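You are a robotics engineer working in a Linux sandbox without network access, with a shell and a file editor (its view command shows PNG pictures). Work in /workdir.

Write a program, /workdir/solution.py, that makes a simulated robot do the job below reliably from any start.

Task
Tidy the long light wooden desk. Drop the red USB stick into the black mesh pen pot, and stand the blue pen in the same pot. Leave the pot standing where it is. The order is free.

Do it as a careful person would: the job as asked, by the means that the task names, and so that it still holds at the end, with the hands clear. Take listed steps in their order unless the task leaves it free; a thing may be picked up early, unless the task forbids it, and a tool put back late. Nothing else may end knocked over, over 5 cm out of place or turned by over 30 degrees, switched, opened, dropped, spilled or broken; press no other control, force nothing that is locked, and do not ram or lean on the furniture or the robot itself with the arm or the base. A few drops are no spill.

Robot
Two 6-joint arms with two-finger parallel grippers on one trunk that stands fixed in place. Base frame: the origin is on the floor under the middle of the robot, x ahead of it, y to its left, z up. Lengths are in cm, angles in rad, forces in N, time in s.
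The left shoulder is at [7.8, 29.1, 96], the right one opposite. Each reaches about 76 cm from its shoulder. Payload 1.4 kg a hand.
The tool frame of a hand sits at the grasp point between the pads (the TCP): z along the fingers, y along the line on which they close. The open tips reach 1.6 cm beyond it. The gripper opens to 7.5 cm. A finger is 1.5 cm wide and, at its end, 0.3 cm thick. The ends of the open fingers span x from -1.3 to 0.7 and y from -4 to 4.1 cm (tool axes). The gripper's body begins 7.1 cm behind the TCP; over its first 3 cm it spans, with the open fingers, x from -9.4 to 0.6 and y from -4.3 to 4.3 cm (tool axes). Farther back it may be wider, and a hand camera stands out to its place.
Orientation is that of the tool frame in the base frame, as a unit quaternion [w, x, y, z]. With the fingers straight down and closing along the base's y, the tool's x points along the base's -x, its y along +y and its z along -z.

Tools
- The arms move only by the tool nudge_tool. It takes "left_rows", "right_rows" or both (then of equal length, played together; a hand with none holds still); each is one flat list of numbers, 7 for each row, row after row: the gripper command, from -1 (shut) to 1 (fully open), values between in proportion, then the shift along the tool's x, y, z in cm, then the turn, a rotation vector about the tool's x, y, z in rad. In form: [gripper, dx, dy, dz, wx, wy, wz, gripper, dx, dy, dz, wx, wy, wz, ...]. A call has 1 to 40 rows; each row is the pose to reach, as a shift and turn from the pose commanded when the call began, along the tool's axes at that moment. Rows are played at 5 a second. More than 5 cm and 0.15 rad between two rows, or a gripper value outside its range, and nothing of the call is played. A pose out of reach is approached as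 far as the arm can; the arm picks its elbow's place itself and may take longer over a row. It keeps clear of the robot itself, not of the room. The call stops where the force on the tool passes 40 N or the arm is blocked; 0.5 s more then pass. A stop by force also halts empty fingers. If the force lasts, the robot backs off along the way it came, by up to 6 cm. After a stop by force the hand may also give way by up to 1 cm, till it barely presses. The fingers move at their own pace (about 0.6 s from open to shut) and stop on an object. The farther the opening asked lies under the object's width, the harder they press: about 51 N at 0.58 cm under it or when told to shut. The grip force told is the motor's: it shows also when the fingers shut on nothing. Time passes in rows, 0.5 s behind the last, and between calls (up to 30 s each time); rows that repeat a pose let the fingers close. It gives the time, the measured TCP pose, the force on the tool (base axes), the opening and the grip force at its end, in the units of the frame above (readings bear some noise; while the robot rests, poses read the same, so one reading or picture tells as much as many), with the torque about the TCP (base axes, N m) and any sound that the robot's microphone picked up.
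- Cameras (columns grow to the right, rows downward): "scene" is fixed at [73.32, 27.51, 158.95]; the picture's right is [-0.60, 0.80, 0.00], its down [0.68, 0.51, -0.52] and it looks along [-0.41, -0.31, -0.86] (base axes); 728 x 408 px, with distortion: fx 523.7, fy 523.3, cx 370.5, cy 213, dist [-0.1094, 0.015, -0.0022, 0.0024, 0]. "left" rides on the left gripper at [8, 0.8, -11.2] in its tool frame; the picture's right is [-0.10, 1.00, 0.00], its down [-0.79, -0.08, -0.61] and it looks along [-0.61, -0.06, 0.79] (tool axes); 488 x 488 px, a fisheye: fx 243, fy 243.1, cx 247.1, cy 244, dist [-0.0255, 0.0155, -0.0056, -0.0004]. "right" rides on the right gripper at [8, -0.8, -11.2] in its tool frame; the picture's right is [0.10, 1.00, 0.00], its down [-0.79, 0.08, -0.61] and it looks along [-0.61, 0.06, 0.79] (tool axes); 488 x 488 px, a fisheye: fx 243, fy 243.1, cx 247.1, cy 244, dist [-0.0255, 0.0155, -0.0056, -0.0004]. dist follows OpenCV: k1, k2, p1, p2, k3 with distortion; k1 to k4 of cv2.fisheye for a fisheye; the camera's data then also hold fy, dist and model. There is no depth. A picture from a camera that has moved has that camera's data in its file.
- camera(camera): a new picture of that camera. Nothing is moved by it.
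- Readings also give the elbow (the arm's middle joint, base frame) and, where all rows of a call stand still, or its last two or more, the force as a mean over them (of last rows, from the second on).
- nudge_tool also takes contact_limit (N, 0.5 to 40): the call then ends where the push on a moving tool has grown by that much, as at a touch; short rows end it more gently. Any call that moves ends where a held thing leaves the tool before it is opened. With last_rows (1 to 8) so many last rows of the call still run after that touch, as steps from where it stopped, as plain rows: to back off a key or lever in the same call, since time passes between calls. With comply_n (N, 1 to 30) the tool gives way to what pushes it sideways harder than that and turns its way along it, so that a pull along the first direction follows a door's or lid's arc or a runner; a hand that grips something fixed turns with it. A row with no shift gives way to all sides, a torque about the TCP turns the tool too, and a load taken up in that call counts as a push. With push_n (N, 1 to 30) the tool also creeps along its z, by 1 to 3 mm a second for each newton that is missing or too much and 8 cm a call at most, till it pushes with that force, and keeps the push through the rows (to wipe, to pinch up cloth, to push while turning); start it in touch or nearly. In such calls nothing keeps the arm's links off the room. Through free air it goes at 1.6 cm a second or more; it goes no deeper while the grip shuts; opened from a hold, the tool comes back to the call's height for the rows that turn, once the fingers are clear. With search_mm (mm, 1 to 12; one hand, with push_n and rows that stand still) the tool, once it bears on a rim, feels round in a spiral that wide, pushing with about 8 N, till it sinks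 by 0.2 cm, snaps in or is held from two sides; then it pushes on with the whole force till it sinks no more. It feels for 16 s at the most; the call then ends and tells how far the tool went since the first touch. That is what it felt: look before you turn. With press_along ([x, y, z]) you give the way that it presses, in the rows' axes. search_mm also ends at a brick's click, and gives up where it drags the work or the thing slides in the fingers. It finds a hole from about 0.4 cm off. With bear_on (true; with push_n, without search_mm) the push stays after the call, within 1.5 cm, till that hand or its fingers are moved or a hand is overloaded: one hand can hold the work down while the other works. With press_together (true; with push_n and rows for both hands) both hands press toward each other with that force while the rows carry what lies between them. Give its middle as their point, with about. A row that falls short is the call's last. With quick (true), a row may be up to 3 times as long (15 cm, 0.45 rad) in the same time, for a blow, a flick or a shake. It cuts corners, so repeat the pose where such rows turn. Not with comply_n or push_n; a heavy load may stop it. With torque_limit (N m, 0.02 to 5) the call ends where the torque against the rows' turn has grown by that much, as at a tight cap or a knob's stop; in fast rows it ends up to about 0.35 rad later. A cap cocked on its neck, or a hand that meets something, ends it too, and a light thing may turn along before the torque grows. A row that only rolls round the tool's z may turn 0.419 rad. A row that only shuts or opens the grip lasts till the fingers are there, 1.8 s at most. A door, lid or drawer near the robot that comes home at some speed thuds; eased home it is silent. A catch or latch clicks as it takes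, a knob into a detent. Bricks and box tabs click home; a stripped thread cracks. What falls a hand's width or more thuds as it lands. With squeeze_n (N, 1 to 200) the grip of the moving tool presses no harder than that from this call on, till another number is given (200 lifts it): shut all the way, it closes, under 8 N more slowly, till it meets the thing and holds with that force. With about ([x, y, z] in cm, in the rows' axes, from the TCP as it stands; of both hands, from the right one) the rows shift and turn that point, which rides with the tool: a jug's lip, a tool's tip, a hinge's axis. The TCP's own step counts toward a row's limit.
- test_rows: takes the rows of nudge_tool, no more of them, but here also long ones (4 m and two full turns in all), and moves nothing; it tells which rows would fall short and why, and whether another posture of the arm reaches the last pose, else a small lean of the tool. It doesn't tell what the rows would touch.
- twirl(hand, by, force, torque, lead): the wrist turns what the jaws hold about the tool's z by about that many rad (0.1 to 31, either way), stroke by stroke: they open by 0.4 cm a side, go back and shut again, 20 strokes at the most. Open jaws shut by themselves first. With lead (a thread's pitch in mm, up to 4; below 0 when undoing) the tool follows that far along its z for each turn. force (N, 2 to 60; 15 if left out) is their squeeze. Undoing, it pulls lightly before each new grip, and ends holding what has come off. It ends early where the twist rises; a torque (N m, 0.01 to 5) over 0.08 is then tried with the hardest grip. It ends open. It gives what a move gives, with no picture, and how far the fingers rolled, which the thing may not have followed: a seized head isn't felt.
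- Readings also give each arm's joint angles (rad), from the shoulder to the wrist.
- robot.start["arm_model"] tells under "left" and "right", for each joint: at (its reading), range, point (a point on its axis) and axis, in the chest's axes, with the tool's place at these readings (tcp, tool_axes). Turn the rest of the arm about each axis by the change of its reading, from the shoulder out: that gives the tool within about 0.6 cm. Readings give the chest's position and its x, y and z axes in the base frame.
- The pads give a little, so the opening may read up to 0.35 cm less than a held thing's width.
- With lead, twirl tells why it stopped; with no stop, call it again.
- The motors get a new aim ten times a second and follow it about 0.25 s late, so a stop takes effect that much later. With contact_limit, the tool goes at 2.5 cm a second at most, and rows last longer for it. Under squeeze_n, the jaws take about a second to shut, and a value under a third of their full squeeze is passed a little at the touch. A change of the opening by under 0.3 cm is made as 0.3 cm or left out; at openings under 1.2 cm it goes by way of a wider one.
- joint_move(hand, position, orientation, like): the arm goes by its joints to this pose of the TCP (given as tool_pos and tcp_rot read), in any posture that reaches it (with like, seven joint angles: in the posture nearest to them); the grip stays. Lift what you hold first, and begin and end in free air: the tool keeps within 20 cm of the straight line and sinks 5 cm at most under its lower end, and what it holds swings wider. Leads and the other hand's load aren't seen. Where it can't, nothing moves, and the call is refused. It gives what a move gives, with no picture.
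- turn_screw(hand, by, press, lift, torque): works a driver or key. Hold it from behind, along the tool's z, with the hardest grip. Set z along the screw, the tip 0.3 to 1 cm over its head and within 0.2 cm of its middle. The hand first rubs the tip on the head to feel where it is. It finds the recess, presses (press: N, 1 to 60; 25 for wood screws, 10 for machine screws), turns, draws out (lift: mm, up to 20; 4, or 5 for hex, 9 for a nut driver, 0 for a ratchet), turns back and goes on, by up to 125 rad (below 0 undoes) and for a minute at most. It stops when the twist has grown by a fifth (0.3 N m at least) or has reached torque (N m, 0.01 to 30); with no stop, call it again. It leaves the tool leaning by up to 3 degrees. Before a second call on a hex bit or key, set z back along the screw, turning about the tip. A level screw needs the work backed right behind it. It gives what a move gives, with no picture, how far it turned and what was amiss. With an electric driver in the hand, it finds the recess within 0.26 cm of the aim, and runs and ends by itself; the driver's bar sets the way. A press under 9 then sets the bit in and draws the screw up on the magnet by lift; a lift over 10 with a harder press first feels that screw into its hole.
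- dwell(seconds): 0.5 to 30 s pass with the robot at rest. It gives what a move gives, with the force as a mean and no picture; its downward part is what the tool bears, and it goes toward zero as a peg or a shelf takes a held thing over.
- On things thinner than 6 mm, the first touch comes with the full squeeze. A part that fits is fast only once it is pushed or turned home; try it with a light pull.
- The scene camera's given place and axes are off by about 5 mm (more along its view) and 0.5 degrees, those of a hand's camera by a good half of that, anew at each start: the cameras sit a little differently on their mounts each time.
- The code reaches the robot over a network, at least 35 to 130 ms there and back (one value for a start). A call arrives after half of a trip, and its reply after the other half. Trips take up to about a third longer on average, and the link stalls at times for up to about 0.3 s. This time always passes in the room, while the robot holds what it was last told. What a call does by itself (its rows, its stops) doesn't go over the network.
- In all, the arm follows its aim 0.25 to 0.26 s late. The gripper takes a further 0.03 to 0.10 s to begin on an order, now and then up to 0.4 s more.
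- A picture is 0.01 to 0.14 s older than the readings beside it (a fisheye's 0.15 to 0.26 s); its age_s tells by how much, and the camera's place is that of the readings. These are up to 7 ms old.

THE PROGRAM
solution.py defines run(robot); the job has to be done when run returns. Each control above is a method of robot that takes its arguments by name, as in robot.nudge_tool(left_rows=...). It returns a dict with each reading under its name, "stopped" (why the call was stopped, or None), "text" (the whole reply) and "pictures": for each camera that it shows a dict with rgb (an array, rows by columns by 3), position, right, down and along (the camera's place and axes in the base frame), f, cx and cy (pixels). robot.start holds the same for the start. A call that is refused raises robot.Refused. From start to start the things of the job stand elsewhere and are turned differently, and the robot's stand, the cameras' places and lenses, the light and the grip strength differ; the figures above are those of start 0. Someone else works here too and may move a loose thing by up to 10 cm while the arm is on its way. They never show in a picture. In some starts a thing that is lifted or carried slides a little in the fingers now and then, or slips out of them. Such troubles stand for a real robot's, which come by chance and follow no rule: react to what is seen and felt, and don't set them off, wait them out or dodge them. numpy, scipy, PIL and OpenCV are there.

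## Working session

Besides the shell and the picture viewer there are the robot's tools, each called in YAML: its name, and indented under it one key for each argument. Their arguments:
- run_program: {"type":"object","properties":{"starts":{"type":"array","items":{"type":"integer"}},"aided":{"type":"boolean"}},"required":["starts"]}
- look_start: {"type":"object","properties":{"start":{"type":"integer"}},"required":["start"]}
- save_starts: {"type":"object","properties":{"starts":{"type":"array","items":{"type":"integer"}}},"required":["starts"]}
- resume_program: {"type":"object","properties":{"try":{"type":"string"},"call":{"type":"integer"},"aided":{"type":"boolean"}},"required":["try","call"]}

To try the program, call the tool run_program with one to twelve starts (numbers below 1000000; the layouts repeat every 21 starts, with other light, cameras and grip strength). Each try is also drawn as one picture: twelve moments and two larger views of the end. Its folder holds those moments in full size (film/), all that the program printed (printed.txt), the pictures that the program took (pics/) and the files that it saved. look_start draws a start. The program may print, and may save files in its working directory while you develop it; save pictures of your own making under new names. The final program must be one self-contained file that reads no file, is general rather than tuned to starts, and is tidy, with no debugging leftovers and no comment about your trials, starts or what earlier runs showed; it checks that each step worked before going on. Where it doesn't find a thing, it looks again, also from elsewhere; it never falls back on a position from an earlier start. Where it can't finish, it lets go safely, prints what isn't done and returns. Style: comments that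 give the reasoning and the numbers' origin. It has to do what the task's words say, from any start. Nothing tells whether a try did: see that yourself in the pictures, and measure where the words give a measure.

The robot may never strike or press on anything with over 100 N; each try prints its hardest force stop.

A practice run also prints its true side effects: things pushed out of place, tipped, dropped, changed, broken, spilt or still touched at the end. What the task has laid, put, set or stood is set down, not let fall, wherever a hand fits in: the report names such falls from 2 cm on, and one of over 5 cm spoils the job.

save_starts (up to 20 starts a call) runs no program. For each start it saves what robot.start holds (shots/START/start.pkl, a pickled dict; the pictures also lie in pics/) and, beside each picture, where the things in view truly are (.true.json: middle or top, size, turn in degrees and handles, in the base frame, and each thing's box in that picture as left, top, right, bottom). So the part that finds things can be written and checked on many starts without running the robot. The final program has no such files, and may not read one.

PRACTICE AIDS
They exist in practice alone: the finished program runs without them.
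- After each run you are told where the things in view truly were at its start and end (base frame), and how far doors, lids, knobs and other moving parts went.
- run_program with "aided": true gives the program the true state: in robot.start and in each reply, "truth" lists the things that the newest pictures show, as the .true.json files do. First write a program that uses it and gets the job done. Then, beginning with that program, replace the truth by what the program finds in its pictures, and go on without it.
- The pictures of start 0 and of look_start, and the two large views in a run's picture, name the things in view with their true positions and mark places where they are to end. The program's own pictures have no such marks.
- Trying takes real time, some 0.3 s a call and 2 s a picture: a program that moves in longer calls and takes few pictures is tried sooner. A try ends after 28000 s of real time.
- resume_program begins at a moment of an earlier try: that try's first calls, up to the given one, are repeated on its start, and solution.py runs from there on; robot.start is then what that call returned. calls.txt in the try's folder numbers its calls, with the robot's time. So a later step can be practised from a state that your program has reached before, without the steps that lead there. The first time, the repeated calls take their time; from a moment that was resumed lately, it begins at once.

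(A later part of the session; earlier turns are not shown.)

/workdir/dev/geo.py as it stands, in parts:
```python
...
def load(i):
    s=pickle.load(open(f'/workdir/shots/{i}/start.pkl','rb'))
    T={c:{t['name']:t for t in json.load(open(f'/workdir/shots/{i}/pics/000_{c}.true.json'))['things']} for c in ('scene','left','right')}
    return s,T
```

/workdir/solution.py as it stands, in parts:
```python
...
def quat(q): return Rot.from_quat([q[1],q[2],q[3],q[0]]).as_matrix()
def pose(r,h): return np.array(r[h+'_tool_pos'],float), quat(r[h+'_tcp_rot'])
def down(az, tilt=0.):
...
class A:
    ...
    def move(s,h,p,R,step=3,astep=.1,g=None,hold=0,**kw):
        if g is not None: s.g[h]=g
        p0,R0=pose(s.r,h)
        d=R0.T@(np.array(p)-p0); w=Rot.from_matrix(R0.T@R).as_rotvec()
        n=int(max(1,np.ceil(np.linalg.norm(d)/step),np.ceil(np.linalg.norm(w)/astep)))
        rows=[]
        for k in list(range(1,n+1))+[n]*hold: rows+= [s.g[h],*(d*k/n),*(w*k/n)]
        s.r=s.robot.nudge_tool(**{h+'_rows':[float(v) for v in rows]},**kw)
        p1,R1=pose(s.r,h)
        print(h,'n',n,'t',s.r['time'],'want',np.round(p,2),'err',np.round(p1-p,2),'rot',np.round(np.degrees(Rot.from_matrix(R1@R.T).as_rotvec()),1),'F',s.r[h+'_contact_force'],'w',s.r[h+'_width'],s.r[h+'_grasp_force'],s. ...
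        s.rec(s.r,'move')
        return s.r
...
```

```bash
cd /workdir/dev; cat > p0_head.py <<'E'
"""Put the red USB stick into the mesh pen pot and stand the blue pen in it.

Both things are handled alike: find them in the pictures, plan a grip and a way into the pot
that the arm can reach with room to spare, steer the last centimetres by the hand's own camera,
and look afterwards whether it worked. The stick goes first, so that no pen juts out of the pot
while a hand works over it. Units: cm and rad, base frame, unless said otherwise.
"""
from dataclasses import dataclass

import cv2
import numpy as np
from scipy import ndimage, optimize
from scipy.spatial.transform import Rotation

UP = np.array([0.0, 0.0, 1.0])
HANDS = ("left", "right")

# Sizes of the furniture and the things. Where they stand is found anew in the pictures.
DESK_Z = 70.0
POT_RADIUS = 4.0
POT_FLOOR_Z = DESK_Z + 0.7
RIM_Z = DESK_Z + 9.8


@dataclass(frozen=True)
class Kind:
    """A long thing that lies flat on the desk."""
    name: str
    length: float
    width: float
    height: float


USB = Kind("USB stick", 5.8, 1.8, 0.9)
PEN = Kind("pen", 14.2, 1.0, 1.0)


@dataclass
class Lying:
    """Where such a thing lies; the axis points to the stick's plug or the pen's point."""
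    centre: np.ndarray
    axis: np.ndarray


class Setback(Exception):
    """A step did not work; the job can go on from a fresh look."""


def unit(v):
    return v / np.maximum(np.linalg.norm(v, axis=-1, keepdims=True), 1e-9)


def dot(a, b):
    return np.sum(a * b, axis=-1)


def heading(angle):
    """Level unit vector(s) at that angle from the base's x."""
    return np.stack([np.cos(angle), np.sin(angle), np.zeros_like(angle)], axis=-1)


def turned(axis, angle):
    """Rotation matrix (or matrices) about the named coordinate axis."""
    angle = np.asarray(angle, float)
    return Rotation.from_euler(axis, angle.reshape(-1, 1)).as_matrix().reshape(*angle.shape, 3, 3)


def tool_axes(azimuth, pitch, side=0.0):
    """Fingers down with the tool's x along the azimuth, then swung toward that x by pitch and
    about the azimuth's line by side. A positive pitch raises the camera and lowers the body."""
    return turned("z", azimuth) @ turned("x", np.pi + np.asarray(side)) @ turned("y", pitch)


def to_base(pos, axes, points):
    """Tool-frame points in the base frame, for one pose or many."""
    return pos[..., None, :] + points @ np.swapaxes(axes, -1, -2)


def grid(*values):
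    """All combinations of the values, as one flat array for each."""
    return [g.ravel() for g in np.meshgrid(*values, indexing="ij")]
E
cat > p2_arm.py <<'E'


# ------------------------------------------------------------------ the arms' geometry

class Linkage:
    """Closed-form kinematics of one arm, sized from the robot's own arm model.

    The arm turns about the vertical, bends three times in that plane, then yaws and rolls at the
    wrist. Its angles are kept as (turn, shoulder, elbow, wrist pitch, yaw, roll), each measured
    from the straight link before it.
    """

    def __init__(self, model, chest):
        moving = [i for i, (low, high) in enumerate(model["range"]) if high > low]
        point = np.array(model["point"])[moving] + chest
        axis = np.array(model["axis"])[moving]
        pos, axes = np.array(model["tcp"]) + chest, np.array(model["tool_axes"]).T
        wrist = point[4] + axis[4] * dot(point[5] - point[4], axis[4])  # where yaw and roll cross
        self.foot = np.array([point[0, 0], point[0, 1], point[1, 2]])
        self.offset = np.linalg.norm(point[1] - self.foot)
        self.lengths = np.linalg.norm(np.diff([*point[1:4], wrist], axis=0), axis=1)
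        self.wrist_in_tool = (wrist - pos) @ axes
        angles = self.inverse(pos, axes)
        across = np.cross(UP, heading(angles[0]))
        own_axis = [UP, across, across, across, -heading(angles[0]), axes[:, 2]]
        sense = np.sign(dot(axis, np.array(own_axis)))
        travel = np.array(model["range"])[moving] - np.array(model["at"])[moving, None]
        self.low, self.high = np.sort(angles[:, None] + sense[:, None] * travel, axis=1).T

    def inverse(self, pos, axes):
        """Angles of the elbow-up posture; NaN where the pose is out of reach."""
        upper, fore, hand = self.lengths
        wrist = pos + axes @ self.wrist_in_tool - self.foot
        turn = np.arctan2(wrist[..., 1], wrist[..., 0])
        out = heading(turn)
        x, z = axes[..., 0], axes[..., 2]
        yaw = np.arcsin(np.clip(dot(z, np.cross(UP, out)), -1, 1))
        pitch = np.arctan2(dot(z, out), z[..., 2]) % (2 * np.pi)
        unrolled = np.cos(pitch)[..., None] * out - np.sin(pitch)[..., None] * UP
        roll = np.arctan2(dot(x, np.cross(z, unrolled)), dot(x, unrolled))
        r = dot(wrist, out) - self.offset - hand * np.sin(pitch)
        h = wrist[..., 2] - hand * np.cos(pitch)
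        with np.errstate(invalid="ignore"):
            elbow = np.arccos((r * r + h * h - upper ** 2 - fore ** 2) / (2 * upper * fore))
        shoulder = np.arctan2(r, h) - np.arctan2(fore * np.sin(elbow), upper + fore * np.cos(elbow))
        return np.stack([turn, shoulder, elbow, pitch - shoulder - elbow, yaw, roll], axis=-1)

    def forward(self, angles):
        """Tool position and axes, and the places of shoulder, elbow, wrist joint and yaw motor."""
        out = heading(angles[..., 0])
        pitch = np.cumsum(angles[..., 1:4], axis=-1)[..., None]
        along = np.sin(pitch) * out[..., None, :] + np.cos(pitch) * UP
        shoulder = self.foot + self.offset * out
        ends = shoulder[..., None, :] + np.cumsum(along * self.lengths[:, None], axis=-2)
        elbow, joint, wrist = np.moveaxis(ends, -2, 0)
        yaw, roll = angles[..., 4, None], angles[..., 5, None]
        across = np.cross(UP, out)
        unrolled = np.cross(across, along[..., 2, :])
        z = np.cos(yaw) * along[..., 2, :] + np.sin(yaw) * across
        x = np.cos(roll) * unrolled + np.sin(roll) * np.cross(z, unrolled)
        axes = np.stack([x, np.cross(z, x), z], axis=-1)
        motor = wrist - 6.5 * unrolled  # it stands out along the yaw axis, opposite the camera
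        return wrist - axes @ self.wrist_in_tool, axes, (shoulder, elbow, joint, motor)

    def slack(self, angles):
        """Distance to the nearest joint stop or to the straight elbow; -1 if out of reach."""
        room = np.minimum(angles - self.low, self.high - angles).min(axis=-1)
        return np.nan_to_num(np.minimum(room, 0.5 * (angles[..., 2] - 0.15)), nan=-1.0)

    def spheres(self, angles):
        """Centres of the spheres that stand for hand and arm, in the order of RADII."""
        pos, axes, (shoulder, elbow, joint, motor) = self.forward(angles)
        links = [motor, joint, (2 * joint + elbow) / 3, (joint + 2 * elbow) / 3, elbow,
                 (2 * elbow + shoulder) / 3, (elbow + 2 * shoulder) / 3, shoulder, shoulder - 6 * UP]
        return np.concatenate([to_base(pos, axes, HAND[:, :3]), np.stack(links, axis=-2)], axis=-2)


def hand_spheres(opening):
    """Spheres (x, y, z, radius; tool frame) round the hand, from its data and its pictures: each
    finger is a wedge, straight on the camera's side, that thickens from 0.3 to 2.4 cm."""
    fingers = []
    for t in np.linspace(0, 1, 7):
        radius = 0.25 + 1.0 * t
        for y in (opening / 2 + radius, -opening / 2 - radius):
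            fingers.append([0.7 - 0.6 * radius, y, 1.35 - 7.0 * t, radius])
            fingers.append([-0.8 - 7.5 * t, y, 1.35 - 7.3 * t, radius])
    body = [[x, y, -8.5, 2.0] for x in (-7.8, -4.4, -1.0) for y in (-3.2, 0, 3.2)]
    motors = [[-4.35, 0, z, 3.2] for z in (-12, -15.5, -19)]
    camera = [[8.7, 0, -12, 2.4], [4.5, 0, -12, 1.4], [1.5, 0, -12, 1.4]]
    return np.array(fingers + body + motors + camera)


HAND = hand_spheres(3.0)
RADII = np.concatenate([HAND[:, 3], [4.0, 4.5, 4.0, 4.0, 5.0, 4.0, 4.0, 5.0, 4.5]])
FINGERS = np.arange(len(RADII)) < 28
OUTBOARD = np.arange(len(RADII)) < len(HAND) + 4  # all that lies beyond the elbow


def box_distance(points, low, high):
    beyond = np.maximum(np.array(low) - points, points - np.array(high))
    return np.linalg.norm(np.maximum(beyond, 0), axis=-1) + np.minimum(beyond.max(axis=-1), 0)


def trunk_distance(points):
    """To the robot's own stand: the beam that carries the arms, its column and the mast."""
    beam = box_distance(points, (-7, -43, 80), (16.5, 43, 86.5))
    column = box_distance(points, (-7, -7, 0), (7, 7, 80))
    return np.minimum(np.minimum(beam, column), np.hypot(points[..., 0], points[..., 1]) - 3)


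def pot_distance(points, pot, hollow=False):
    """To the pot as a solid cylinder, or to its 0.3 cm wall alone."""
    radial = np.hypot(points[..., 0] - pot[0], points[..., 1] - pot[1]) - POT_RADIUS
    if hollow:
        radial = np.maximum(radial, -radial - 0.3)
    above = points[..., 2] - RIM_Z
    return (np.hypot(np.maximum(radial, 0), np.maximum(above, 0))
            + np.minimum(np.maximum(radial, above), 0))


def shortfall(have, want, least):
    """Cost of a margin: 0 from want on, 1 at least, and FORBIDDEN below that."""
    return (np.maximum(want - have, 0) / (want - least)) ** 2 + FORBIDDEN * (have < least)


FORBIDDEN = 100.0


class Surroundings:
    """Rates postures of one arm by their room to all that it must not touch."""

    def __init__(self, linkage, other_arm, pot, clutter, pen_in_pot=False):
        self.linkage, self.other_arm, self.pot, self.clutter = linkage, other_arm, pot, clutter
        self.pen_in_pot = pen_in_pot

    def cost(self, angles, load=None, at_pot=False):
        """load: tool-frame points of a carried thing. at_pot: the fingers may enter the pot.

        The wanted margins cover the arm's lag and its 2 to 6 degrees of misreading."""
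        slack = self.linkage.slack(angles)
        total = shortfall(slack, 0.25, 0.04) + FORBIDDEN * (slack < 0)
        ok = slack >= 0
        if not ok.any():
            return total
        every = self.linkage.spheres(angles[ok])
        spheres, radii, fingers = every[:, OUTBOARD], RADII[OUTBOARD], FINGERS[OUTBOARD]

        def least(distance, part=slice(None)):
            return (distance - radii)[:, part].min(axis=1)

        def gap(points, sizes):
            return (np.linalg.norm(spheres[:, :, None] - points, axis=-1) - sizes).min(axis=2)

        cost = shortfall(least(spheres[..., 2] - DESK_Z, ~fingers), 3.5, 1.3)
        cost += shortfall(least(trunk_distance(spheres)), 3.5, 0.8)
        cost += shortfall(least(gap(self.other_arm[~FINGERS], RADII[~FINGERS]), ~fingers), 8.0, 3.0)
        own = gap(every[:, None, -4:], RADII[-4:])  # the upper arm and shoulder
        cost += shortfall(least(own, slice(len(HAND))), 3.0, 0.5)
        to_pot = pot_distance(spheres, self.pot, hollow=at_pot)
        cost += shortfall(least(to_pot, ~fingers), 3.0, 0.9)
        cost += shortfall(least(to_pot, fingers), *((1.2, 0.4) if at_pot else (2.5, 0.6)))
        # The clutter's height is not known and its outline is rough, so it warns but never forbids.
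        cost += (np.maximum(6.0 - least(self.clutter(spheres)), 0) / 8.0) ** 2
        if load is not None:
            carried = to_base(*self.linkage.forward(angles[ok])[:2], load)
            cost += shortfall(trunk_distance(carried).min(axis=1), 4.0, 1.5)
            cost += shortfall(pot_distance(carried, self.pot).min(axis=1), 2.5, 1.0)
        total[ok] += cost
        return total

    def worst(self, poses, axes, **options):
        """For each candidate the highest cost among its positions, all with the same axes."""
        return np.max([self.cost(self.linkage.inverse(p, axes), **options) for p in poses], axis=0)
E
cat > p3_plan.py <<'E'


# ------------------------------------------------------------------ planning

@dataclass
class Held:
    """A thing in the tool frame: its middle, and the direction of the end that goes in first."""
    kind: Kind
    centre: np.ndarray
    lead: np.ndarray

    @property
    def end(self):
        return self.centre + self.lead * self.kind.length / 2

    @property
    def points(self):
        return self.centre + np.outer(np.linspace(-0.5, 0.5, 7) * self.kind.length, self.lead)


@dataclass
class Grip:
    """A way to take a lying thing, told relative to it so that it can follow a better estimate."""
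    hand: str
    sense: int  # +1 if the plug or point lies toward the tool's +x
    pitch: float
    side: float
    cost: float

    def pose(self, kind, lying):
        return grip_pose(kind, lying, self.sense, self.pitch, self.side)

    def held(self, kind, lying):
        pos, axes = self.pose(kind, lying)
        return Held(kind, (lying.centre - pos) @ axes, self.sense * lying.axis @ axes)


TIP_CORNERS = np.array([[x, y, 1.6] for x in (-0.9, 0.7) for y in (-0.9, 0.9)])
HIGH, LOW = 12.0, 2.5  # heights over the grip from which the hand looks; HIGH clears the pot's rim


def grip_pose(kind, lying, sense, pitch, side):
    """The pose in which the fingertips rest on the desk, either side of the place to hold.

    The stick is held by its red body. The pen is held near one end, so that the other can reach
    the pot's floor with the fingers still over the rim: just behind the 1.4 cm metal point or
    the 0.9 cm button. Its long part lies on the camera's side, where the fingers are flat."""
    sense = np.asarray(sense)
    lead = sense[..., None] * lying.axis
    if kind is PEN:
        spot = lying.centre - lead * (kind.length / 2 - np.where(sense > 0, 2.2, 2.5))[..., None]
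    else:
        spot = lying.centre - lying.axis * 0.5 + 0 * lead
    axes = tool_axes(np.arctan2(lead[..., 1], lead[..., 0]), pitch, side)
    # The pads are 0.5 cm over the desk about 1 cm beyond the TCP.
    pos = spot - axes @ np.array([-0.1, 0.0, 1.0])
    pos[..., 2] = DESK_Z - to_base(np.zeros(3), axes, TIP_CORNERS)[..., 2].min(axis=-1)
    return pos, axes


def way_in(held, pot, axes):
    """TCP positions with these axes: to look at the pot, over it, part way in, and to let go."""
    lead = axes @ held.lead
    rim = np.array([pot[0], pot[1], RIM_Z])
    if held.kind is PEN:
        def end_at(depth):
            """The pen's end that deep, with the part that is in the pot centred in it."""
            return rim + lead * (0.5 * depth / -lead[..., 2:]) - 0.5 * depth * UP - axes @ held.end

        over, part, last = rim + 2.5 * UP - axes @ held.end, end_at(4.0), end_at(RIM_Z - POT_FLOOR_Z)
    else:
        level = rim - axes @ held.centre
        hang = np.abs(lead[..., 2:]) * held.kind.length / 2
        over, part, last = level + (hang + 4.0) * UP, level + (hang + 2.0) * UP, level - 1.2 * UP
    # The camera sees what lies ahead of the fingers; the flatter they point, the farther back
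    # the hand has to be for the whole pot to show.
    back = axes[..., 0] * [1, 1, 0]
    flat = np.maximum(-axes[..., 2, 0], 0)[..., None]
    look = over + unit(back) * (14.0 * flat - 2.0) * (held.kind is PEN) + 0.0 * back
    if held.kind is USB:
        look = over + 3.0 * UP - unit(back) * 3.0
    return look, over, part, last


def plan_drop(room, held, pot):
    """The best tool axes with which to bring the held thing into the pot, and their cost."""
    angle = np.arctan2(held.lead[2], held.lead[0])  # of the thing in the fingers, from x toward z
    azimuths = np.radians(np.arange(0, 360, 15))
    if held.kind is PEN:
        # Leaning, the pen is let go near the way it will rest and the hand need not lie so flat;
        # 15 degrees still leave 2 cm to the wall at floor and rim.
        azimuth, lean = grid(azimuths, np.radians([5, 10, 15, 20]))
        pitch = angle + lean - np.pi / 2
        liking = ((lean - np.radians(15)) / np.radians(20)) ** 2
    else:
        # The steeper the stick hangs, the more room it has in the mouth.
        azimuth, pitch = grid(azimuths, np.radians(np.arange(-60, 1, 10)))
        liking = 0.5 * np.cos(angle - pitch) ** 2 + 0.5 * (pitch + np.radians(35)) ** 2
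    axes = tool_axes(azimuth, pitch)
    look, over, part, last = way_in(held, pot, axes)
    cost = (liking + room.worst([look, over], axes, load=held.points)
            + room.worst([part, last], axes, at_pot=True))
    # An unbent wrist is read most truly.
    cost += 0.15 * np.nan_to_num(room.linkage.inverse(last, axes)[:, 4:] ** 2).sum(axis=1)
    best = np.argmin(cost)
    return axes[best], cost[best]


def plan_grip(rooms, kind, lying, pot, onward=True):
    """The cheapest grip of either hand; with onward, counting the way into the pot too."""
    pitches = np.radians(np.arange(-30, 21, 5))
    sense, pitch, side = grid([1, -1], pitches, np.radians([0, -6, 6, -12, 12, -18, 18]))
    pos, axes = grip_pose(kind, lying, sense, pitch, side)
    # Upright fingers get the most pad on a thing 1 cm high. For the pen a little pitch is worth
    # that price: the hand lies that much less flat at the pot.
    liked = np.radians(10 if kind is PEN else 0)
    liking = ((pitch - liked) / np.radians(30)) ** 2 + (side / np.radians(15)) ** 2
    grips = []
    for hand, room in rooms.items():
        cost = liking + room.worst([pos + h * UP for h in (0, LOW, HIGH / 2, HIGH)], axes)
        for p in pitches:
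            i = np.argmin(np.where(pitch == p, cost, np.inf))
            grip = Grip(hand, sense[i], p, side[i], cost[i])
            if onward and grip.cost < FORBIDDEN:
                grip.cost += plan_drop(room, grip.held(kind, lying), pot)[1]
            grips.append(grip)
    return min(grips, key=lambda grip: grip.cost)


def lookout(hand):
    """Arm angles for resting: folded back in front of its shoulder, well over the desk and out of
    the other arm's way, with the camera toward the middle of the desk."""
    inward = -1 if hand == "left" else 1
    return np.array([0.05 * inward, -0.3, 1.8, 1.3, 0.2 * inward, -0.3 * inward])
E
cat p0_head.py p2_arm.py p3_plan.py > lib.py
cat > t_plan.py <<'E'
from lib import *
from geo import load
import base,time
def setup(s):
    return {h:Linkage(s['arm_model'][h],np.array(s['chest position'])) for h in HANDS}
def rooms(L,pot): 
    return {h:Surroundings(L[h],L[o].spheres(lookout(o)),pot,lambda p:np.full(p.shape[:-1],50.)) for h,o in (HANDS,HANDS[::-1])}
if __name__=='__main__':
  s,T=load(0); L=setup(s)
  for h in HANDS:
    l=L[h]; print(l.lengths,l.wrist_in_tool,l.low.round(2),l.high.round(2)); p,R=base.pose(s,h); a=l.inverse(p,R); print(a,l.forward(a)[0]-p, np.abs(l.forward(a)[1]-R).max())
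    p,R,_=l.forward(lookout(h)); print(p,R.round(2), rooms(L,[50,0])[h].cost(lookout(h)[None]))
  for i in range(21):
    s,T=load(i); T=T['scene']; pot=np.array(T['pen pot']['centre'])[:2]; rs=rooms(L,pot); t=time.time(); o=[]
    for k,n in ((USB,'usb stick'),(PEN,'pen')):
        ly=Lying(np.array(T[n]['centre']),heading(np.radians(T[n]['yaw'])))
        g=plan_grip(rs,k,ly,pot); ax,c=plan_drop(rs[g.hand],g.held(k,ly),pot)
        o.append(f"{g.hand[0]} s{g.sense} p{np.degrees(g.pitch):.0f} sd{np.degrees(g.side):.0f} c{g.cost:.2f} (drop {c:.2f} tilt {np.degrees(np.arccos(-ax[2,2])):.0f} az {np.degrees(np.arctan2(-ax[1,0],-ax[0,0])):.0f})")
    print(i,' | '.join(o),f'{time.time()-t:.1f}s')
E
python3 t_plan.py
```

```text
[26.40009659 25.22937574  7.39198291] [-4.39536821e+00  7.29774839e-03 -1.66339210e+01] [-3.02 -1.54 -0.2  -1.3  -1.52 -2.06] [2.58 2.06 2.81 1.78 1.55 2.06]
[-0.45329818  0.1122323   1.43085317  1.59752445  0.00714378 -0.44929467] [-3.55271368e-15  3.55271368e-15  1.42108547e-14] 2.220446049250313e-16
[29.30167164 26.78293924 99.04110421] [[-0.86  0.39  0.32]
 [ 0.33  0.92 -0.21]
 [-0.38 -0.08 -0.92]] [0.]
[26.39660774 25.22369323  7.40301637] [-4.40186177e+00 -6.07385140e-05 -1.66313240e+01] [-2.58 -1.54 -0.21 -1.3  -1.56 -2.06] [3.02 2.06 2.81 1.78 1.51 2.06]
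[-0.51046673  0.08531412  1.46994071  1.57950964 -0.01222177 -0.50850845] [1.0658141e-14 0.0000000e+00 0.0000000e+00] 5.107642553261321e-16
[ 29.29921787 -26.81224612  99.02635625] [[-0.86 -0.39  0.32]
 [-0.33  0.92  0.21]
 [-0.38  0.08 -0.92]] [0.]
0 l s1 p-20 sd-12 c1.89 (drop 0.54 tilt 30 az -30) | l s-1 p-5 sd-6 c0.46 (drop 0.01 tilt 80 az -30) 0.6s
1 r s-1 p-10 sd0 c0.87 (drop 0.65 tilt 10 az 30) | r s-1 p5 sd18 c1.79 (drop 0.08 tilt 65 az 45) 0.4s
2 r s-1 p-15 sd0 c0.89 (drop 0.64 tilt 10 az 45) | l s1 p10 sd0 c0.03 (drop 0.00 tilt 65 az -45) 0.4s
3 r s-1 p5 sd-6 c1.04 (drop 0.71 tilt 10 az 30) | l s-1 p15 sd0 c0.03 (drop 0.00 tilt 60 az -45) 0.4s
4 r s1 p5 sd0 c1.24 (drop 1.19 tilt 50 az 30) | l s-1 p0 sd0 c0.15 (drop 0.00 tilt 75 az -30) 0.3s
5 r s-1 p0 sd6 c1.47 (drop 0.72 tilt 10 az 30) | l s1 p10 sd6 c0.39 (drop 0.00 tilt 65 az -60) 0.5s
6 r s1 p-15 sd0 c0.77 (drop 0.52 tilt 30 az 15) | r s-1 p5 sd6 c0.23 (drop 0.00 tilt 70 az 15) 0.4s
7 r s-1 p-5 sd0 c0.76 (drop 0.74 tilt 10 az 45) | l s-1 p10 sd0 c0.00 (drop 0.00 tilt 65 az -45) 0.4s
8 r s-1 p-15 sd0 c1.76 (drop 1.44 tilt 30 az 30) | l s1 p10 sd0 c0.00 (drop 0.00 tilt 65 az -30) 0.4s
9 r s1 p-10 sd6 c0.78 (drop 0.51 tilt 30 az 30) | l s-1 p0 sd0 c0.11 (drop 0.00 tilt 75 az -45) 0.5s
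10 r s1 p5 sd0 c2.03 (drop 1.19 tilt 50 az 30) | r s-1 p10 sd0 c0.00 (drop 0.00 tilt 65 az 30) 0.4s
11 r s1 p10 sd6 c0.96 (drop 0.39 tilt 30 az 30) | l s1 p10 sd0 c0.00 (drop 0.00 tilt 65 az -45) 0.5s
12 r s-1 p-15 sd-6 c2.17 (drop 1.45 tilt 30 az 30) | l s1 p-25 sd-18 c108.12 (drop 104.55 tilt 95 az -165) 0.1s
13 r s-1 p10 sd0 c1.24 (drop 0.95 tilt 10 az -15) | l s-1 p10 sd12 c0.87 (drop 0.00 tilt 65 az -45) 0.5s
14 l s1 p5 sd6 c0.62 (drop 0.43 tilt 30 az -60) | l s-1 p10 sd0 c0.01 (drop 0.01 tilt 65 az -60) 0.8s
15 r s-1 p-15 sd0 c0.89 (drop 0.64 tilt 10 az 30) | l s-1 p10 sd0 c0.00 (drop 0.00 tilt 65 az -45) 0.5s
16 r s-1 p-15 sd0 c1.07 (drop 0.66 tilt 10 az 45) | l s1 p5 sd-12 c1.58 (drop 0.04 tilt 70 az -60) 0.5s
17 r s1 p5 sd0 c0.45 (drop 0.42 tilt 30 az 45) | l s1 p10 sd0 c0.00 (drop 0.00 tilt 65 az -45) 0.6s
18 r s1 p5 sd0 c0.46 (drop 0.43 tilt 30 az 45) | l s-1 p10 sd0 c0.00 (drop 0.00 tilt 65 az -60) 0.6s
19 r s1 p0 sd-12 c1.15 (drop 0.48 tilt 30 az 30) | l s1 p5 sd0 c0.08 (drop 0.00 tilt 70 az -45) 0.5s
20 r s1 p5 sd6 c0.62 (drop 0.43 tilt 30 az 45) | l s-1 p10 sd0 c0.00 (drop 0.00 tilt 65 az -30) 0.4s
```

```bash
cd /workdir/dev; cat > p4_move.py <<'E'


# ------------------------------------------------------------------ moving

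class Arm:
    """One arm. Rows count from the commanded pose, which the robot does not report, so it is
    tracked here as aim; the soft joints leave the tool up to a centimetre from it."""

    FULL_OPENING = 7.5

    def __init__(self, link, hand):
        self.link, self.hand = link, hand
        start = link.robot.start
        self.linkage = Linkage(start["arm_model"][hand], np.array(start["chest position"]))
        self.aim = self.pose
        self.opening = self.width

    @property
    def pose(self):
        w, x, y, z = self.link.reading[self.hand + "_tcp_rot"]
        return (np.array(self.link.reading[self.hand + "_tool_pos"], float),
                Rotation.from_quat([x, y, z, w]).as_matrix())

    @property
    def width(self):
        return self.link.reading[self.hand + "_width"]

    @property
    def angles(self):
        return self.linkage.inverse(*self.pose)

    def play(self, positions, axes):
        """Pass through these poses, one a row."""
        gripper = float(np.clip(2 * self.opening / self.FULL_OPENING - 1, -1, 1))
        while len(positions):
            pos, frame = self.aim
            turns = Rotation.from_matrix(frame.T @ axes).as_rotvec()
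            # Rotation vectors grow unevenly toward half a turn, so a long turn takes two calls.
            count = min([40, len(positions), *np.flatnonzero(np.linalg.norm(turns, axis=1) > 2.0)])
            rows = np.column_stack([np.full(len(turns), gripper), (positions - pos) @ frame, turns])
            self.link.nudge(self.hand, rows[:count].ravel().tolist())
            self.aim = positions[count - 1], axes[count - 1]
            positions, axes = positions[count:], axes[count:]
            if self.link.reading["stopped"] or np.linalg.norm(self.pose[0] - self.aim[0]) > 3.5:
                self.aim = self.pose  # a stop or a row that falls short resets the commanded pose
                raise Setback(f"the {self.hand} arm did not get through its move")

    def glide(self, pose_at, pace):
        """Follow pose_at(0..1), easing in and out, at up to pace cm and 0.1 rad a row."""
        fine = np.linspace(0, 1, 60)
        positions, axes = pose_at(fine)
        turns = Rotation.from_matrix(np.swapaxes(axes[:-1], 1, 2) @ axes[1:]).magnitude()
        rows = np.maximum(np.linalg.norm(np.diff(positions, axis=0), axis=1) / pace, turns / 0.1)
        spent = np.concatenate([[0], np.cumsum(rows + 1e-9)])
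        count = int(np.ceil(1.3 * spent[-1]))
        t = np.arange(1, count + 1) / count
        eased = t - 0.3 * np.sin(2 * np.pi * t) / (2 * np.pi)
        self.play(*pose_at(np.interp(eased * spent[-1], spent, fine)))

    def line(self, pos, axes=None, pace=2.0):
        """Move the aim along a straight line."""
        start, frame = self.aim
        turn = np.zeros(3) if axes is None else Rotation.from_matrix(frame.T @ axes).as_rotvec()
        self.glide(lambda t: (start + np.outer(t, pos - start),
                              frame @ Rotation.from_rotvec(np.outer(t, turn)).as_matrix()), pace)

    def shift(self, by, pace=2.0):
        self.line(self.aim[0] + by, pace=pace)

    def steer(self, pos, axes, within=None, pace=2.0):
        """Bring the measured pose there, moving the aim by what is missing. With within, correct
        until the level error is that small; friction allows about 0.2 cm."""
        for _ in range(4):
            self.line(self.aim[0] + pos - self.pose[0], axes, pace)
            miss = pos - self.pose[0]
            if within is None or (np.hypot(*miss[:2]) < within and abs(miss[2]) < 0.6):
                return

    def travel(self, room, goal, load=None):
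        """Go to the goal's angles by joint moves, by way of higher poses if that gives more room."""
        start = self.linkage.inverse(*self.aim)
        if np.isnan(start).any():
            raise Setback(f"the {self.hand} arm is stretched too far to plan from")

        def raised(angles, by):
            pos, axes, _ = self.linkage.forward(angles)
            return self.linkage.inverse(pos + by * UP, axes)

        def along(stops, t):
            return np.column_stack([np.interp(t, np.linspace(0, 1, len(stops)), joint)
                                    for joint in np.transpose(stops)])

        def cost(stops):
            path = along(stops, np.linspace(0, 1, 12 * len(stops))[1:])
            return room.cost(path, load).max() + 0.1 * len(stops)

        middle = (start + goal) / 2
        ways = [[start, goal], [start, lookout(self.hand), goal]]
        for by in (4.0, 8.0, 14.0):
            ways += [[start, raised(middle, by), goal],
                     [start, raised(start, by), raised(goal, by), goal]]
        way = min(ways, key=cost)
        if cost(way) >= FORBIDDEN + room.cost(start[None], load)[0]:
            raise Setback(f"no clear way for the {self.hand} arm")
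        self.glide(lambda t: self.linkage.forward(along(way, t))[:2], pace=3.5)

    def set_opening(self, opening):
        """Move the fingers only; four still rows give them time to arrive."""
        self.opening = opening
        self.play(np.array([self.aim[0]] * 4), np.array([self.aim[1]] * 4))

    def touch_down(self, expected_z):
        """Sink until the desk stops the hand, and leave it resting there lightly.

        Joint friction swamps the force reading, but the height tells: the joints give about 1 cm
        to 4-10 N, so a 0.4 cm step that the hand does not follow is a light touch. Read heights
        are true to some 0.3 cm, which bounds the search."""
        self.shift((expected_z + 0.1 - self.pose[0][2]) * UP, pace=0.8)
        for _ in range(8):
            before = self.pose[0][2]
            self.shift(-0.4 * UP)
            now = self.pose[0][2]
            if (before - now < 0.1 and now < expected_z + 0.55) or now < expected_z - 0.8:
                return
        raise Setback("the hand did not get down to the desk")


class Link:
    """The robot, with its newest readings."""

    def __init__(self, robot):
        self.robot = robot
        self.reading = robot.start

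    def nudge(self, hand, rows):
        self.reading = self.robot.nudge_tool(**{hand + "_rows": rows})

    def picture(self, camera):
        return View(self.robot.camera(camera=camera)["pictures"][camera])
E
cat > aided_job.py <<'E'

class View:
    def __init__(s,p): s.p=p
class Job:
    def __init__(self, robot):
        self.robot=robot
        self.link=Link(robot); self.arms={h:Arm(self.link,h) for h in HANDS}
    def truth(self):
        return {t['name']:t for t in self.robot.truth.values()}
    def lying(self,kind):
        t=self.truth()['pen' if kind is PEN else 'usb stick']
        return Lying(np.array(t['centre']),heading(np.radians(t['yaw'])))
    @property
    def pot(self): return np.array(self.truth()['pen pot']['centre'])[:2]
    def room(self,h):
        o=self.arms[HANDS[h=='left']]
        return Surroundings(self.arms[h].linkage,o.linkage.spheres(o.angles),self.pot,lambda p:np.full(p.shape[:-1],50.))
    def pic(self,c,tag):
        self.robot.tag=tag; self.link.picture(c)
    def put(self,kind):
        n='pen' if kind is PEN else 'usb'
        ly=self.lying(kind)
        g=plan_grip({h:self.room(h) for h in HANDS},kind,ly,self.pot); print(g)
        if g.cost>FORBIDDEN: return
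        arm=self.arms[g.hand]; h=g.hand
        try:
            pos,axes=g.pose(kind,ly)
            arm.opening=kind.width+2.2
            arm.travel(self.room(h),arm.linkage.inverse(pos+HIGH*UP,axes))
            self.pic(h,n+'_high'); self.pic('scene',n+'_high')
            if np.linalg.norm(self.lying(kind).centre-ly.centre)>1: raise Setback('moved')
            arm.steer(pos+LOW*UP,axes,.3)
            self.pic(h,n+'_low')
            arm.touch_down(pos[2]); print('touch',arm.pose[0]-pos,self.link.reading[h+'_contact_force'])
            arm.set_opening(0); print('width',arm.width,self.link.reading[h+'_grasp_force'])
            self.pic(h,n+'_grip')
            held=g.held(kind,ly)
            arm.line(pos+HIGH*UP)
            self.pic(h,n+'_lift');print('width',arm.width)
            if arm.width<.4: raise Setback('lost')
            axes,c=plan_drop(self.room(h),held,self.pot)
            look,over,part,last=way_in(held,self.pot,axes)
            arm.travel(self.room(h),arm.linkage.inverse(look,axes),held.points)
            self.pic(h,n+'_look'); self.pic('scene',n+'_look');print('width',arm.width)
            if arm.width<.4: raise Setback('lost')
            look,over,part,last=way_in(held,self.pot,axes)
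            arm.steer(over,axes,.5); self.pic(h,n+'_over')
            arm.steer(part,axes,.4); self.pic(h,n+'_part')
            arm.steer(last,axes,pace=1); self.pic(h,n+'_last'); self.pic('scene',n+'_last');print('last',arm.pose[0]-last,arm.width)
            arm.set_opening(kind.width+1.2)
            self.pic(h,n+'_open')
            arm.shift(-6*axes[:,2]+4*UP)
            self.pic(h,n+'_after')
            ok=True
        except Setback as e:
            print('SETBACK',e); ok=False
        arm.travel(self.room(h),lookout(h))
        self.pic(h,n+'_rest'); self.pic('scene',n+'_rest')
        return ok
def run(robot):
    job=Job(robot)
    for h in HANDS: job.arms[h].travel(job.room(h),lookout(h))
    for c in ('scene',)+HANDS: job.pic(c,'survey')
    for k in (USB,PEN):
        for _ in range(2):
            if job.put(k): break
E
cat > harness.py <<'E'


import pickle as _pickle, traceback as _tb, sys as _sys
class _Rec:
    def __init__(s, robot):
        s._r=robot; s.start=robot.start; s.Refused=robot.Refused; s.log=[]; s.tag=''; s.last=robot.start
        s.truth={}; s._t(robot.start)
        for c,p in robot.start['pictures'].items(): s._p(c,p,'start')
    def _t(s,r):
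        for t in r.get('truth',[]) or []: s.truth[t['name']]=t
    def _p(s,c,p,tag):
        s.log.append(dict(tag=tag,cam=c,pic=p,truth=dict(s.truth),reading={k:v for k,v in s.last.items() if k not in('pictures','text','truth')}))
    def camera(s,camera):
        r=s._r.camera(camera=camera); s._t(r)
        f=_sys._getframe(1); names=[]
        while f and len(names)<5: names.append(f.f_code.co_name); f=f.f_back
        s._p(camera,r['pictures'][camera],s.tag or '<'.join(names[1:])); return r
    def __getattr__(s,n):
        def call(**k):
            r=getattr(s._r,n)(**k); s._t(r)
            if 'left_tool_pos' in r: s.last=r
            x=r['text'].split('chest axes')[-1].split('\n',1)[1:]
            if x and x[0].strip(): print('   [robot]',r.get('time'),x[0].strip()[:200])
            return r
        return call
_run=run
def run(robot):
    rec=_Rec(robot)
    try: _run(rec)
    finally: _pickle.dump(rec.log,open('log.pkl','wb'))
E
cat p0_head.py p2_arm.py p3_plan.py p4_move.py aided_job.py harness.py > ../solution.py
```

```text
(no output)
```

run_program:
  starts: [0,1,5,13]
  aided: true

```text
start 0: the program ran to its end; ended at 72 s after 68 calls; force stops 0; side effects: none; picture: runs/005_start0/film.png
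truly, at the start (base frame, cm): usb stick middle [45.0, -11.7, 70.4], turned 57.0 degrees; pen pot middle [54.7, 7.9, 74.9], turned 107.0 degrees; pen middle [36.2, 13.9, 70.5], turned -40.0 degrees
truly, at the end (base frame, cm): usb stick middle [54.7, 8.8, 70.8], turned 179.0 degrees; pen pot middle [54.8, 7.9, 74.9], turned 107.0 degrees; pen middle [54.9, 7.1, 76.3], turned -46.0 degrees; pink plastic box middle [29.3, 60.5, 75.5], turned 53.0 degrees
Grip(hand='left', sense=np.int64(1), pitch=np.float64(-0.3490658503988659), side=np.float64(-0.20943951023931956), cost=np.float64(1.8852590002573582))
touch [-0.09724746  0.03114892  0.25804422] [-3.0, 3.9, 4.8]
width 1.73 50.7
width 1.7
width 1.7
last [ 0.25773316 -0.03774624  1.13315532] 1.7
   [robot] 34.8 heard: thud
Grip(hand='left', sense=np.int64(-1), pitch=np.float64(-0.08726646259971647), side=np.float64(-0.10471975511965978), cost=np.float64(0.46404268350391553))
touch [-0.074378    0.01583707  0.07006967] [-1.6, 0.9, 6.3]
width 0.8 51.4
width 0.8
width 0.8
last [-0.00769903  0.04622312 -0.05287323] 0.8

start 1: the program ran to its end; ended at 68 s after 67 calls; force stops 0; side effects: none; picture: runs/005_start1/film.png
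truly, at the start (base frame, cm): usb stick middle [56.8, -26.3, 70.4], turned 45.0 degrees; pen pot middle [37.5, -10.0, 74.9], turned 11.0 degrees; pen middle [52.7, 3.9, 70.5], turned 126.0 degrees
truly, at the end (base frame, cm): usb stick middle [38.2, -10.4, 70.8], turned 26.0 degrees; pen pot middle [37.5, -10.0, 74.9], turned 11.0 degrees; pen middle [38.1, -9.6, 76.3], turned 42.0 degrees; pink plastic box middle [25.8, 56.9, 75.5], turned 53.0 degrees; thick old television middle [71.2, 29.2, 99.0], turned -40.0 degrees
Grip(hand='right', sense=np.int64(-1), pitch=np.float64(-0.17453292519943295), side=np.float64(0.0), cost=np.float64(0.8714223466978164))
touch [-0.10402238  0.02597762 -0.20724613] [-7.6, -0.5, 6.4]
width 1.69 55.8
width 1.69
width 1.69
last [0.03868329 0.07606448 0.06275387] 1.69
Grip(hand='right', sense=np.int64(-1), pitch=np.float64(0.08726646259971647), side=np.float64(0.3141592653589793), cost=np.float64(1.784355939618037))
touch [-0.24228627 -0.10886729  0.28138374] [-5.6, -5.0, 3.9]
width 0.77 56.4
width 0.77
width 0.77
last [0.1828734  0.15331286 0.25930386] 0.77

start 5: the program ran to its end; ended at 80 s after 82 calls; force stops 0; side effects: none; picture: runs/005_start5/film.png
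truly, at the start (base frame, cm): usb stick middle [47.5, -4.4, 70.4], turned 54.0 degrees; pen pot middle [37.5, -11.4, 74.9], turned 154.0 degrees; pen middle [20.5, 9.9, 70.5], turned 118.0 degrees; thick old television middle [67.7, 32.7, 99.0], turned -40.0 degrees
truly, at the end (base frame, cm): usb stick middle [37.7, -11.4, 70.8], turned -21.0 degrees; pen pot middle [37.6, -11.4, 74.9], turned 154.0 degrees; pen middle [37.7, -10.7, 76.2], turned -133.0 degrees; thick old television middle [67.7, 32.7, 99.0], turned -40.0 degrees; aa battery middle [59.0, -16.1, 70.7], turned 45.0 degrees; pink plastic box middle [22.3, 60.5, 75.5], turned 53.0 degrees
Grip(hand='right', sense=np.int64(-1), pitch=np.float64(0.0), side=np.float64(0.10471975511965978), cost=np.float64(1.4659096527410524))
touch [-0.15276355 -0.10603009  0.23468935] [-8.4, -5.8, 4.6]
width 1.72 50.9
width 1.72
width 1.72
last [-0.04960266 -0.01630098 -0.0754211 ] 1.72
Grip(hand='left', sense=np.int64(1), pitch=np.float64(0.17453292519943295), side=np.float64(0.10471975511965978), cost=np.float64(0.3909102990093699))
touch [-0.04819328 -0.08636767  0.16343656] [-2.8, 3.8, 5.4]
width 1.09 51.0
width 1.09
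   [robot] 44.0 stopped in row 4 (left hand): the held thing left the tool; the commanded pose is now the measured one
SETBACK the left arm did not get through its move
Grip(hand='right', sense=np.int64(1), pitch=np.float64(0.17453292519943295), side=np.float64(0.0), cost=np.float64(0.021643678926879552))
touch [-0.1440035  -0.0851935   0.05802424] [-4.0, -3.7, 6.8]
width 1.09 51.4
width 1.09
width 1.09
last [0.29362863 0.10362863 0.24742516] 1.05

start 13: the program ran to its end; ended at 73 s after 67 calls; force stops 0; side effects: none; picture: runs/005_start13/film.png
truly, at the start (base frame, cm): usb stick middle [41.7, -3.3, 70.4], turned -80.0 degrees; pen pot middle [37.7, 5.4, 74.9], turned 33.0 degrees; pen middle [25.1, 5.7, 70.5], turned 46.0 degrees; aa battery middle [54.5, -11.6, 70.7], turned 45.0 degrees
truly, at the end (base frame, cm): usb stick middle [38.1, 5.2, 71.3], turned -66.0 degrees; pen pot middle [37.7, 5.4, 74.9], turned 34.0 degrees; pen middle [39.3, 3.6, 78.1], turned -34.0 degrees; pink plastic box middle [25.8, 56.9, 75.5], turned 53.0 degrees; aa battery middle [54.5, -11.6, 70.7], turned 45.0 degrees; thick old television middle [71.2, 29.2, 99.0], turned -40.0 degrees
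Grip(hand='right', sense=np.int64(-1), pitch=np.float64(0.17453292519943295), side=np.float64(0.0), cost=np.float64(1.243717271196286))
touch [-0.01622859 -0.01837844 -0.02197576] [-2.2, -1.9, 5.0]
width 1.73 52.5
width 1.73
width 1.73
last [0.10564886 0.16876805 0.30365351] 1.73
Grip(hand='left', sense=np.int64(-1), pitch=np.float64(0.17453292519943295), side=np.float64(0.20943951023931956), cost=np.float64(0.8676650544326399))
touch [-0.20776009  0.02222464 -0.18124846] [-2.6, 3.1, 9.8]
width 0.8 52.9
width 0.8
width 0.8
last [ 0.48841049 -0.41051097  0.89516803] 0.8
```

View /workdir/runs/005_start13/film.png

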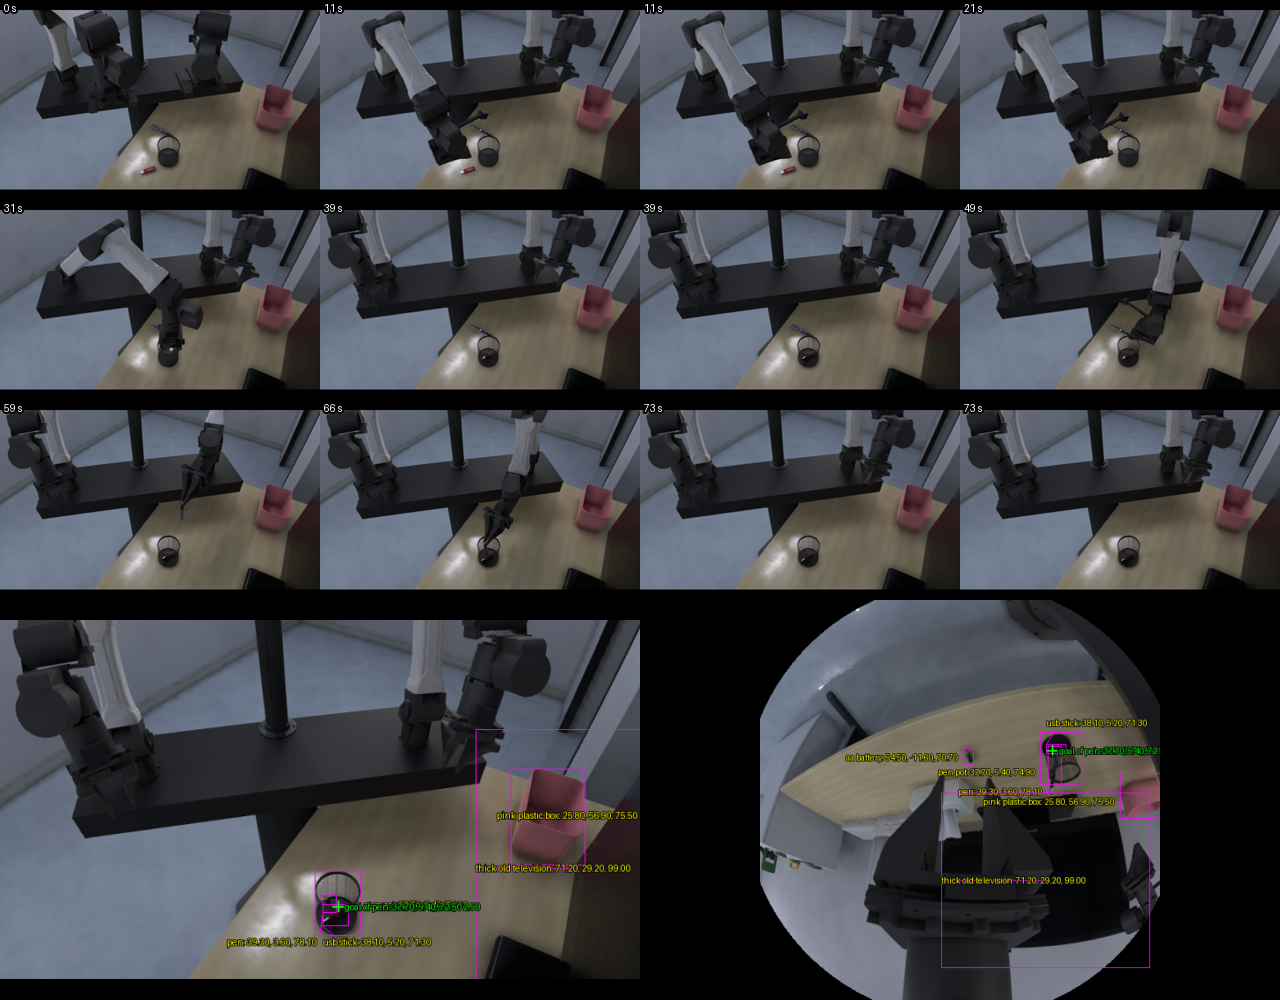

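```bash
cd /workdir/dev; cat > sheet.py <<'E'
import pickle,sys,cv2,numpy as np
def sheet(run,sel,out='/workdir/pics/h.png',cols=4,size=366):
    L=pickle.load(open(f'/workdir/runs/{run}/log.pkl','rb')); ims=[]
    for i,e in enumerate(L):
        if sel(i,e):
            im=e['pic']['rgb'][...,::-1]; im=np.clip(255*(im/255.)**.7,0,255).astype(np.uint8)
            k=size/max(im.shape[:2]); im=cv2.resize(im,None,fx=k,fy=k,interpolation=cv2.INTER_AREA)
            o=np.zeros((size,size,3),np.uint8); o[:im.shape[0],:im.shape[1]]=im[:size,:size]
            cv2.putText(o,f"{i} {e['cam'][0]} {e['tag'][:30]}",(3,14),0,.5,(0,255,255),1); ims.append(o)
    while len(ims)%cols: ims.append(ims[0]*0)
    cv2.imwrite(out,np.vstack([np.hstack(ims[i:i+cols]) for i in range(0,len(ims),cols)]))
if __name__=='__main__':
    sheet(sys.argv[1],eval('lambda i,e:'+sys.argv[2]),cols=int(sys.argv[3]) if len(sys.argv)>3 else 4,size=int(sys.argv[4]) if len(sys.argv)>4 else 366)
E
python3 sheet.py 005_start13 "e['cam']!='scene' and i>2 and e['tag'] not in('usb_grip','usb_open','pen_grip','usb_rest','pen_rest','usb_part')" 5 310
python3 - <<'E'
import pickle
for r in ('005_start13','005_start5','005_start0'):
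  for e in pickle.load(open(f'/workdir/runs/{r}/log.pkl','rb')):
    if e['tag'].startswith('pen') and e['cam']!='scene' and e['tag'][4:] in ('high','lift','look','part','last','open','rest'): print(r,e['tag'],{k:v for k,v in e['truth']['pen'].items() if k in('centre','yaw','tilt','foot_top_z')},e['truth']['usb stick']['foot_top_z'])
E
```

```text
005_start13 pen_high {'centre': [25.1, 5.7, 70.5], 'yaw': 46.0, 'tilt': 0, 'foot_top_z': [70.0, 71.0]} [70.4, 72.2]
005_start13 pen_lift {'centre': [25.1, 5.5, 82.4], 'yaw': 49.0, 'tilt': 1, 'foot_top_z': [81.8, 83.1]} [70.4, 72.2]
005_start13 pen_look {'centre': [30.9, 11.3, 89.1], 'yaw': -32.0, 'tilt': 76, 'foot_top_z': [82.0, 96.1]} [70.4, 72.2]
005_start13 pen_part {'centre': [38.2, 4.2, 82.5], 'yaw': -35.0, 'tilt': 77, 'foot_top_z': [75.5, 89.5]} [70.4, 72.2]
005_start13 pen_last {'centre': [38.4, 4.1, 78.3], 'yaw': -35.0, 'tilt': 79, 'foot_top_z': [71.3, 85.4]} [70.4, 72.2]
005_start13 pen_open {'centre': [39.3, 3.6, 78.1], 'yaw': -34.0, 'tilt': 69, 'foot_top_z': [71.3, 84.9]} [70.4, 72.2]
005_start13 pen_rest {'centre': [39.3, 3.6, 78.1], 'yaw': -34.0, 'tilt': 69, 'foot_top_z': [71.3, 84.9]} [70.4, 72.2]
005_start5 pen_high {'centre': [20.5, 9.9, 70.5], 'yaw': 118.0, 'tilt': 0, 'foot_top_z': [70.0, 71.0]} [70.4, 71.3]
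005_start5 pen_lift {'centre': [20.8, 10.6, 81.8], 'yaw': 118.0, 'tilt': 7, 'foot_top_z': [81.2, 82.4]} [70.4, 71.3]
005_start5 pen_rest {'centre': [23.8, 7.2, 70.5], 'yaw': 131.0, 'tilt': 179, 'foot_top_z': [70.0, 71.0]} [70.4, 71.3]
005_start5 pen_high {'centre': [23.8, 7.2, 70.5], 'yaw': 131.0, 'tilt': 179, 'foot_top_z': [70.0, 71.0]} [70.4, 71.3]
005_start5 pen_lift {'centre': [23.9, 7.2, 81.8], 'yaw': 129.0, 'tilt': 178, 'foot_top_z': [81.2, 82.3]} [70.4, 71.3]
005_start5 pen_look {'centre': [31.3, -18.1, 89.2], 'yaw': -140.0, 'tilt': 106, 'foot_top_z': [82.2, 96.2]} [70.4, 71.3]
005_start5 pen_part {'centre': [37.9, -10.7, 82.4], 'yaw': -140.0, 'tilt': 105, 'foot_top_z': [75.4, 89.4]} [70.4, 71.3]
005_start5 pen_last {'centre': [37.8, -11.0, 77.8], 'yaw': -139.0, 'tilt': 105, 'foot_top_z': [70.8, 84.8]} [70.4, 71.3]
005_start5 pen_open {'centre': [37.7, -10.7, 76.2], 'yaw': -133.0, 'tilt': 61, 'foot_top_z': [70.0, 82.5]} [70.4, 71.3]
005_start5 pen_rest {'centre': [37.7, -10.7, 76.2], 'yaw': -133.0, 'tilt': 61, 'foot_top_z': [70.0, 82.5]} [70.4, 71.3]
005_start0 pen_high {'centre': [36.2, 13.9, 70.5], 'yaw': -40.0, 'tilt': 0, 'foot_top_z': [70.0, 71.0]} [70.4, 71.3]
005_start0 pen_lift {'centre': [35.8, 13.9, 81.8], 'yaw': -42.0, 'tilt': 2, 'foot_top_z': [81.1, 82.5]} [70.4, 71.3]
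005_start0 pen_look {'centre': [45.3, 13.1, 89.4], 'yaw': -42.0, 'tilt': 73, 'foot_top_z': [82.4, 96.3]} [70.4, 71.3]
005_start0 pen_part {'centre': [55.3, 7.7, 83.3], 'yaw': -44.0, 'tilt': 74, 'foot_top_z': [76.3, 90.3]} [70.4, 71.3]
005_start0 pen_last {'centre': [54.6, 8.0, 78.2], 'yaw': -43.0, 'tilt': 74, 'foot_top_z': [71.2, 85.2]} [70.4, 71.3]
005_start0 pen_open {'centre': [54.9, 7.1, 76.3], 'yaw': -46.0, 'tilt': 68, 'foot_top_z': [70.0, 82.5]} [70.4, 71.3]
005_start0 pen_rest {'centre': [54.9, 7.1, 76.3], 'yaw': -46.0, 'tilt': 68, 'foot_top_z': [70.0, 82.5]} [70.4, 71.3]
```

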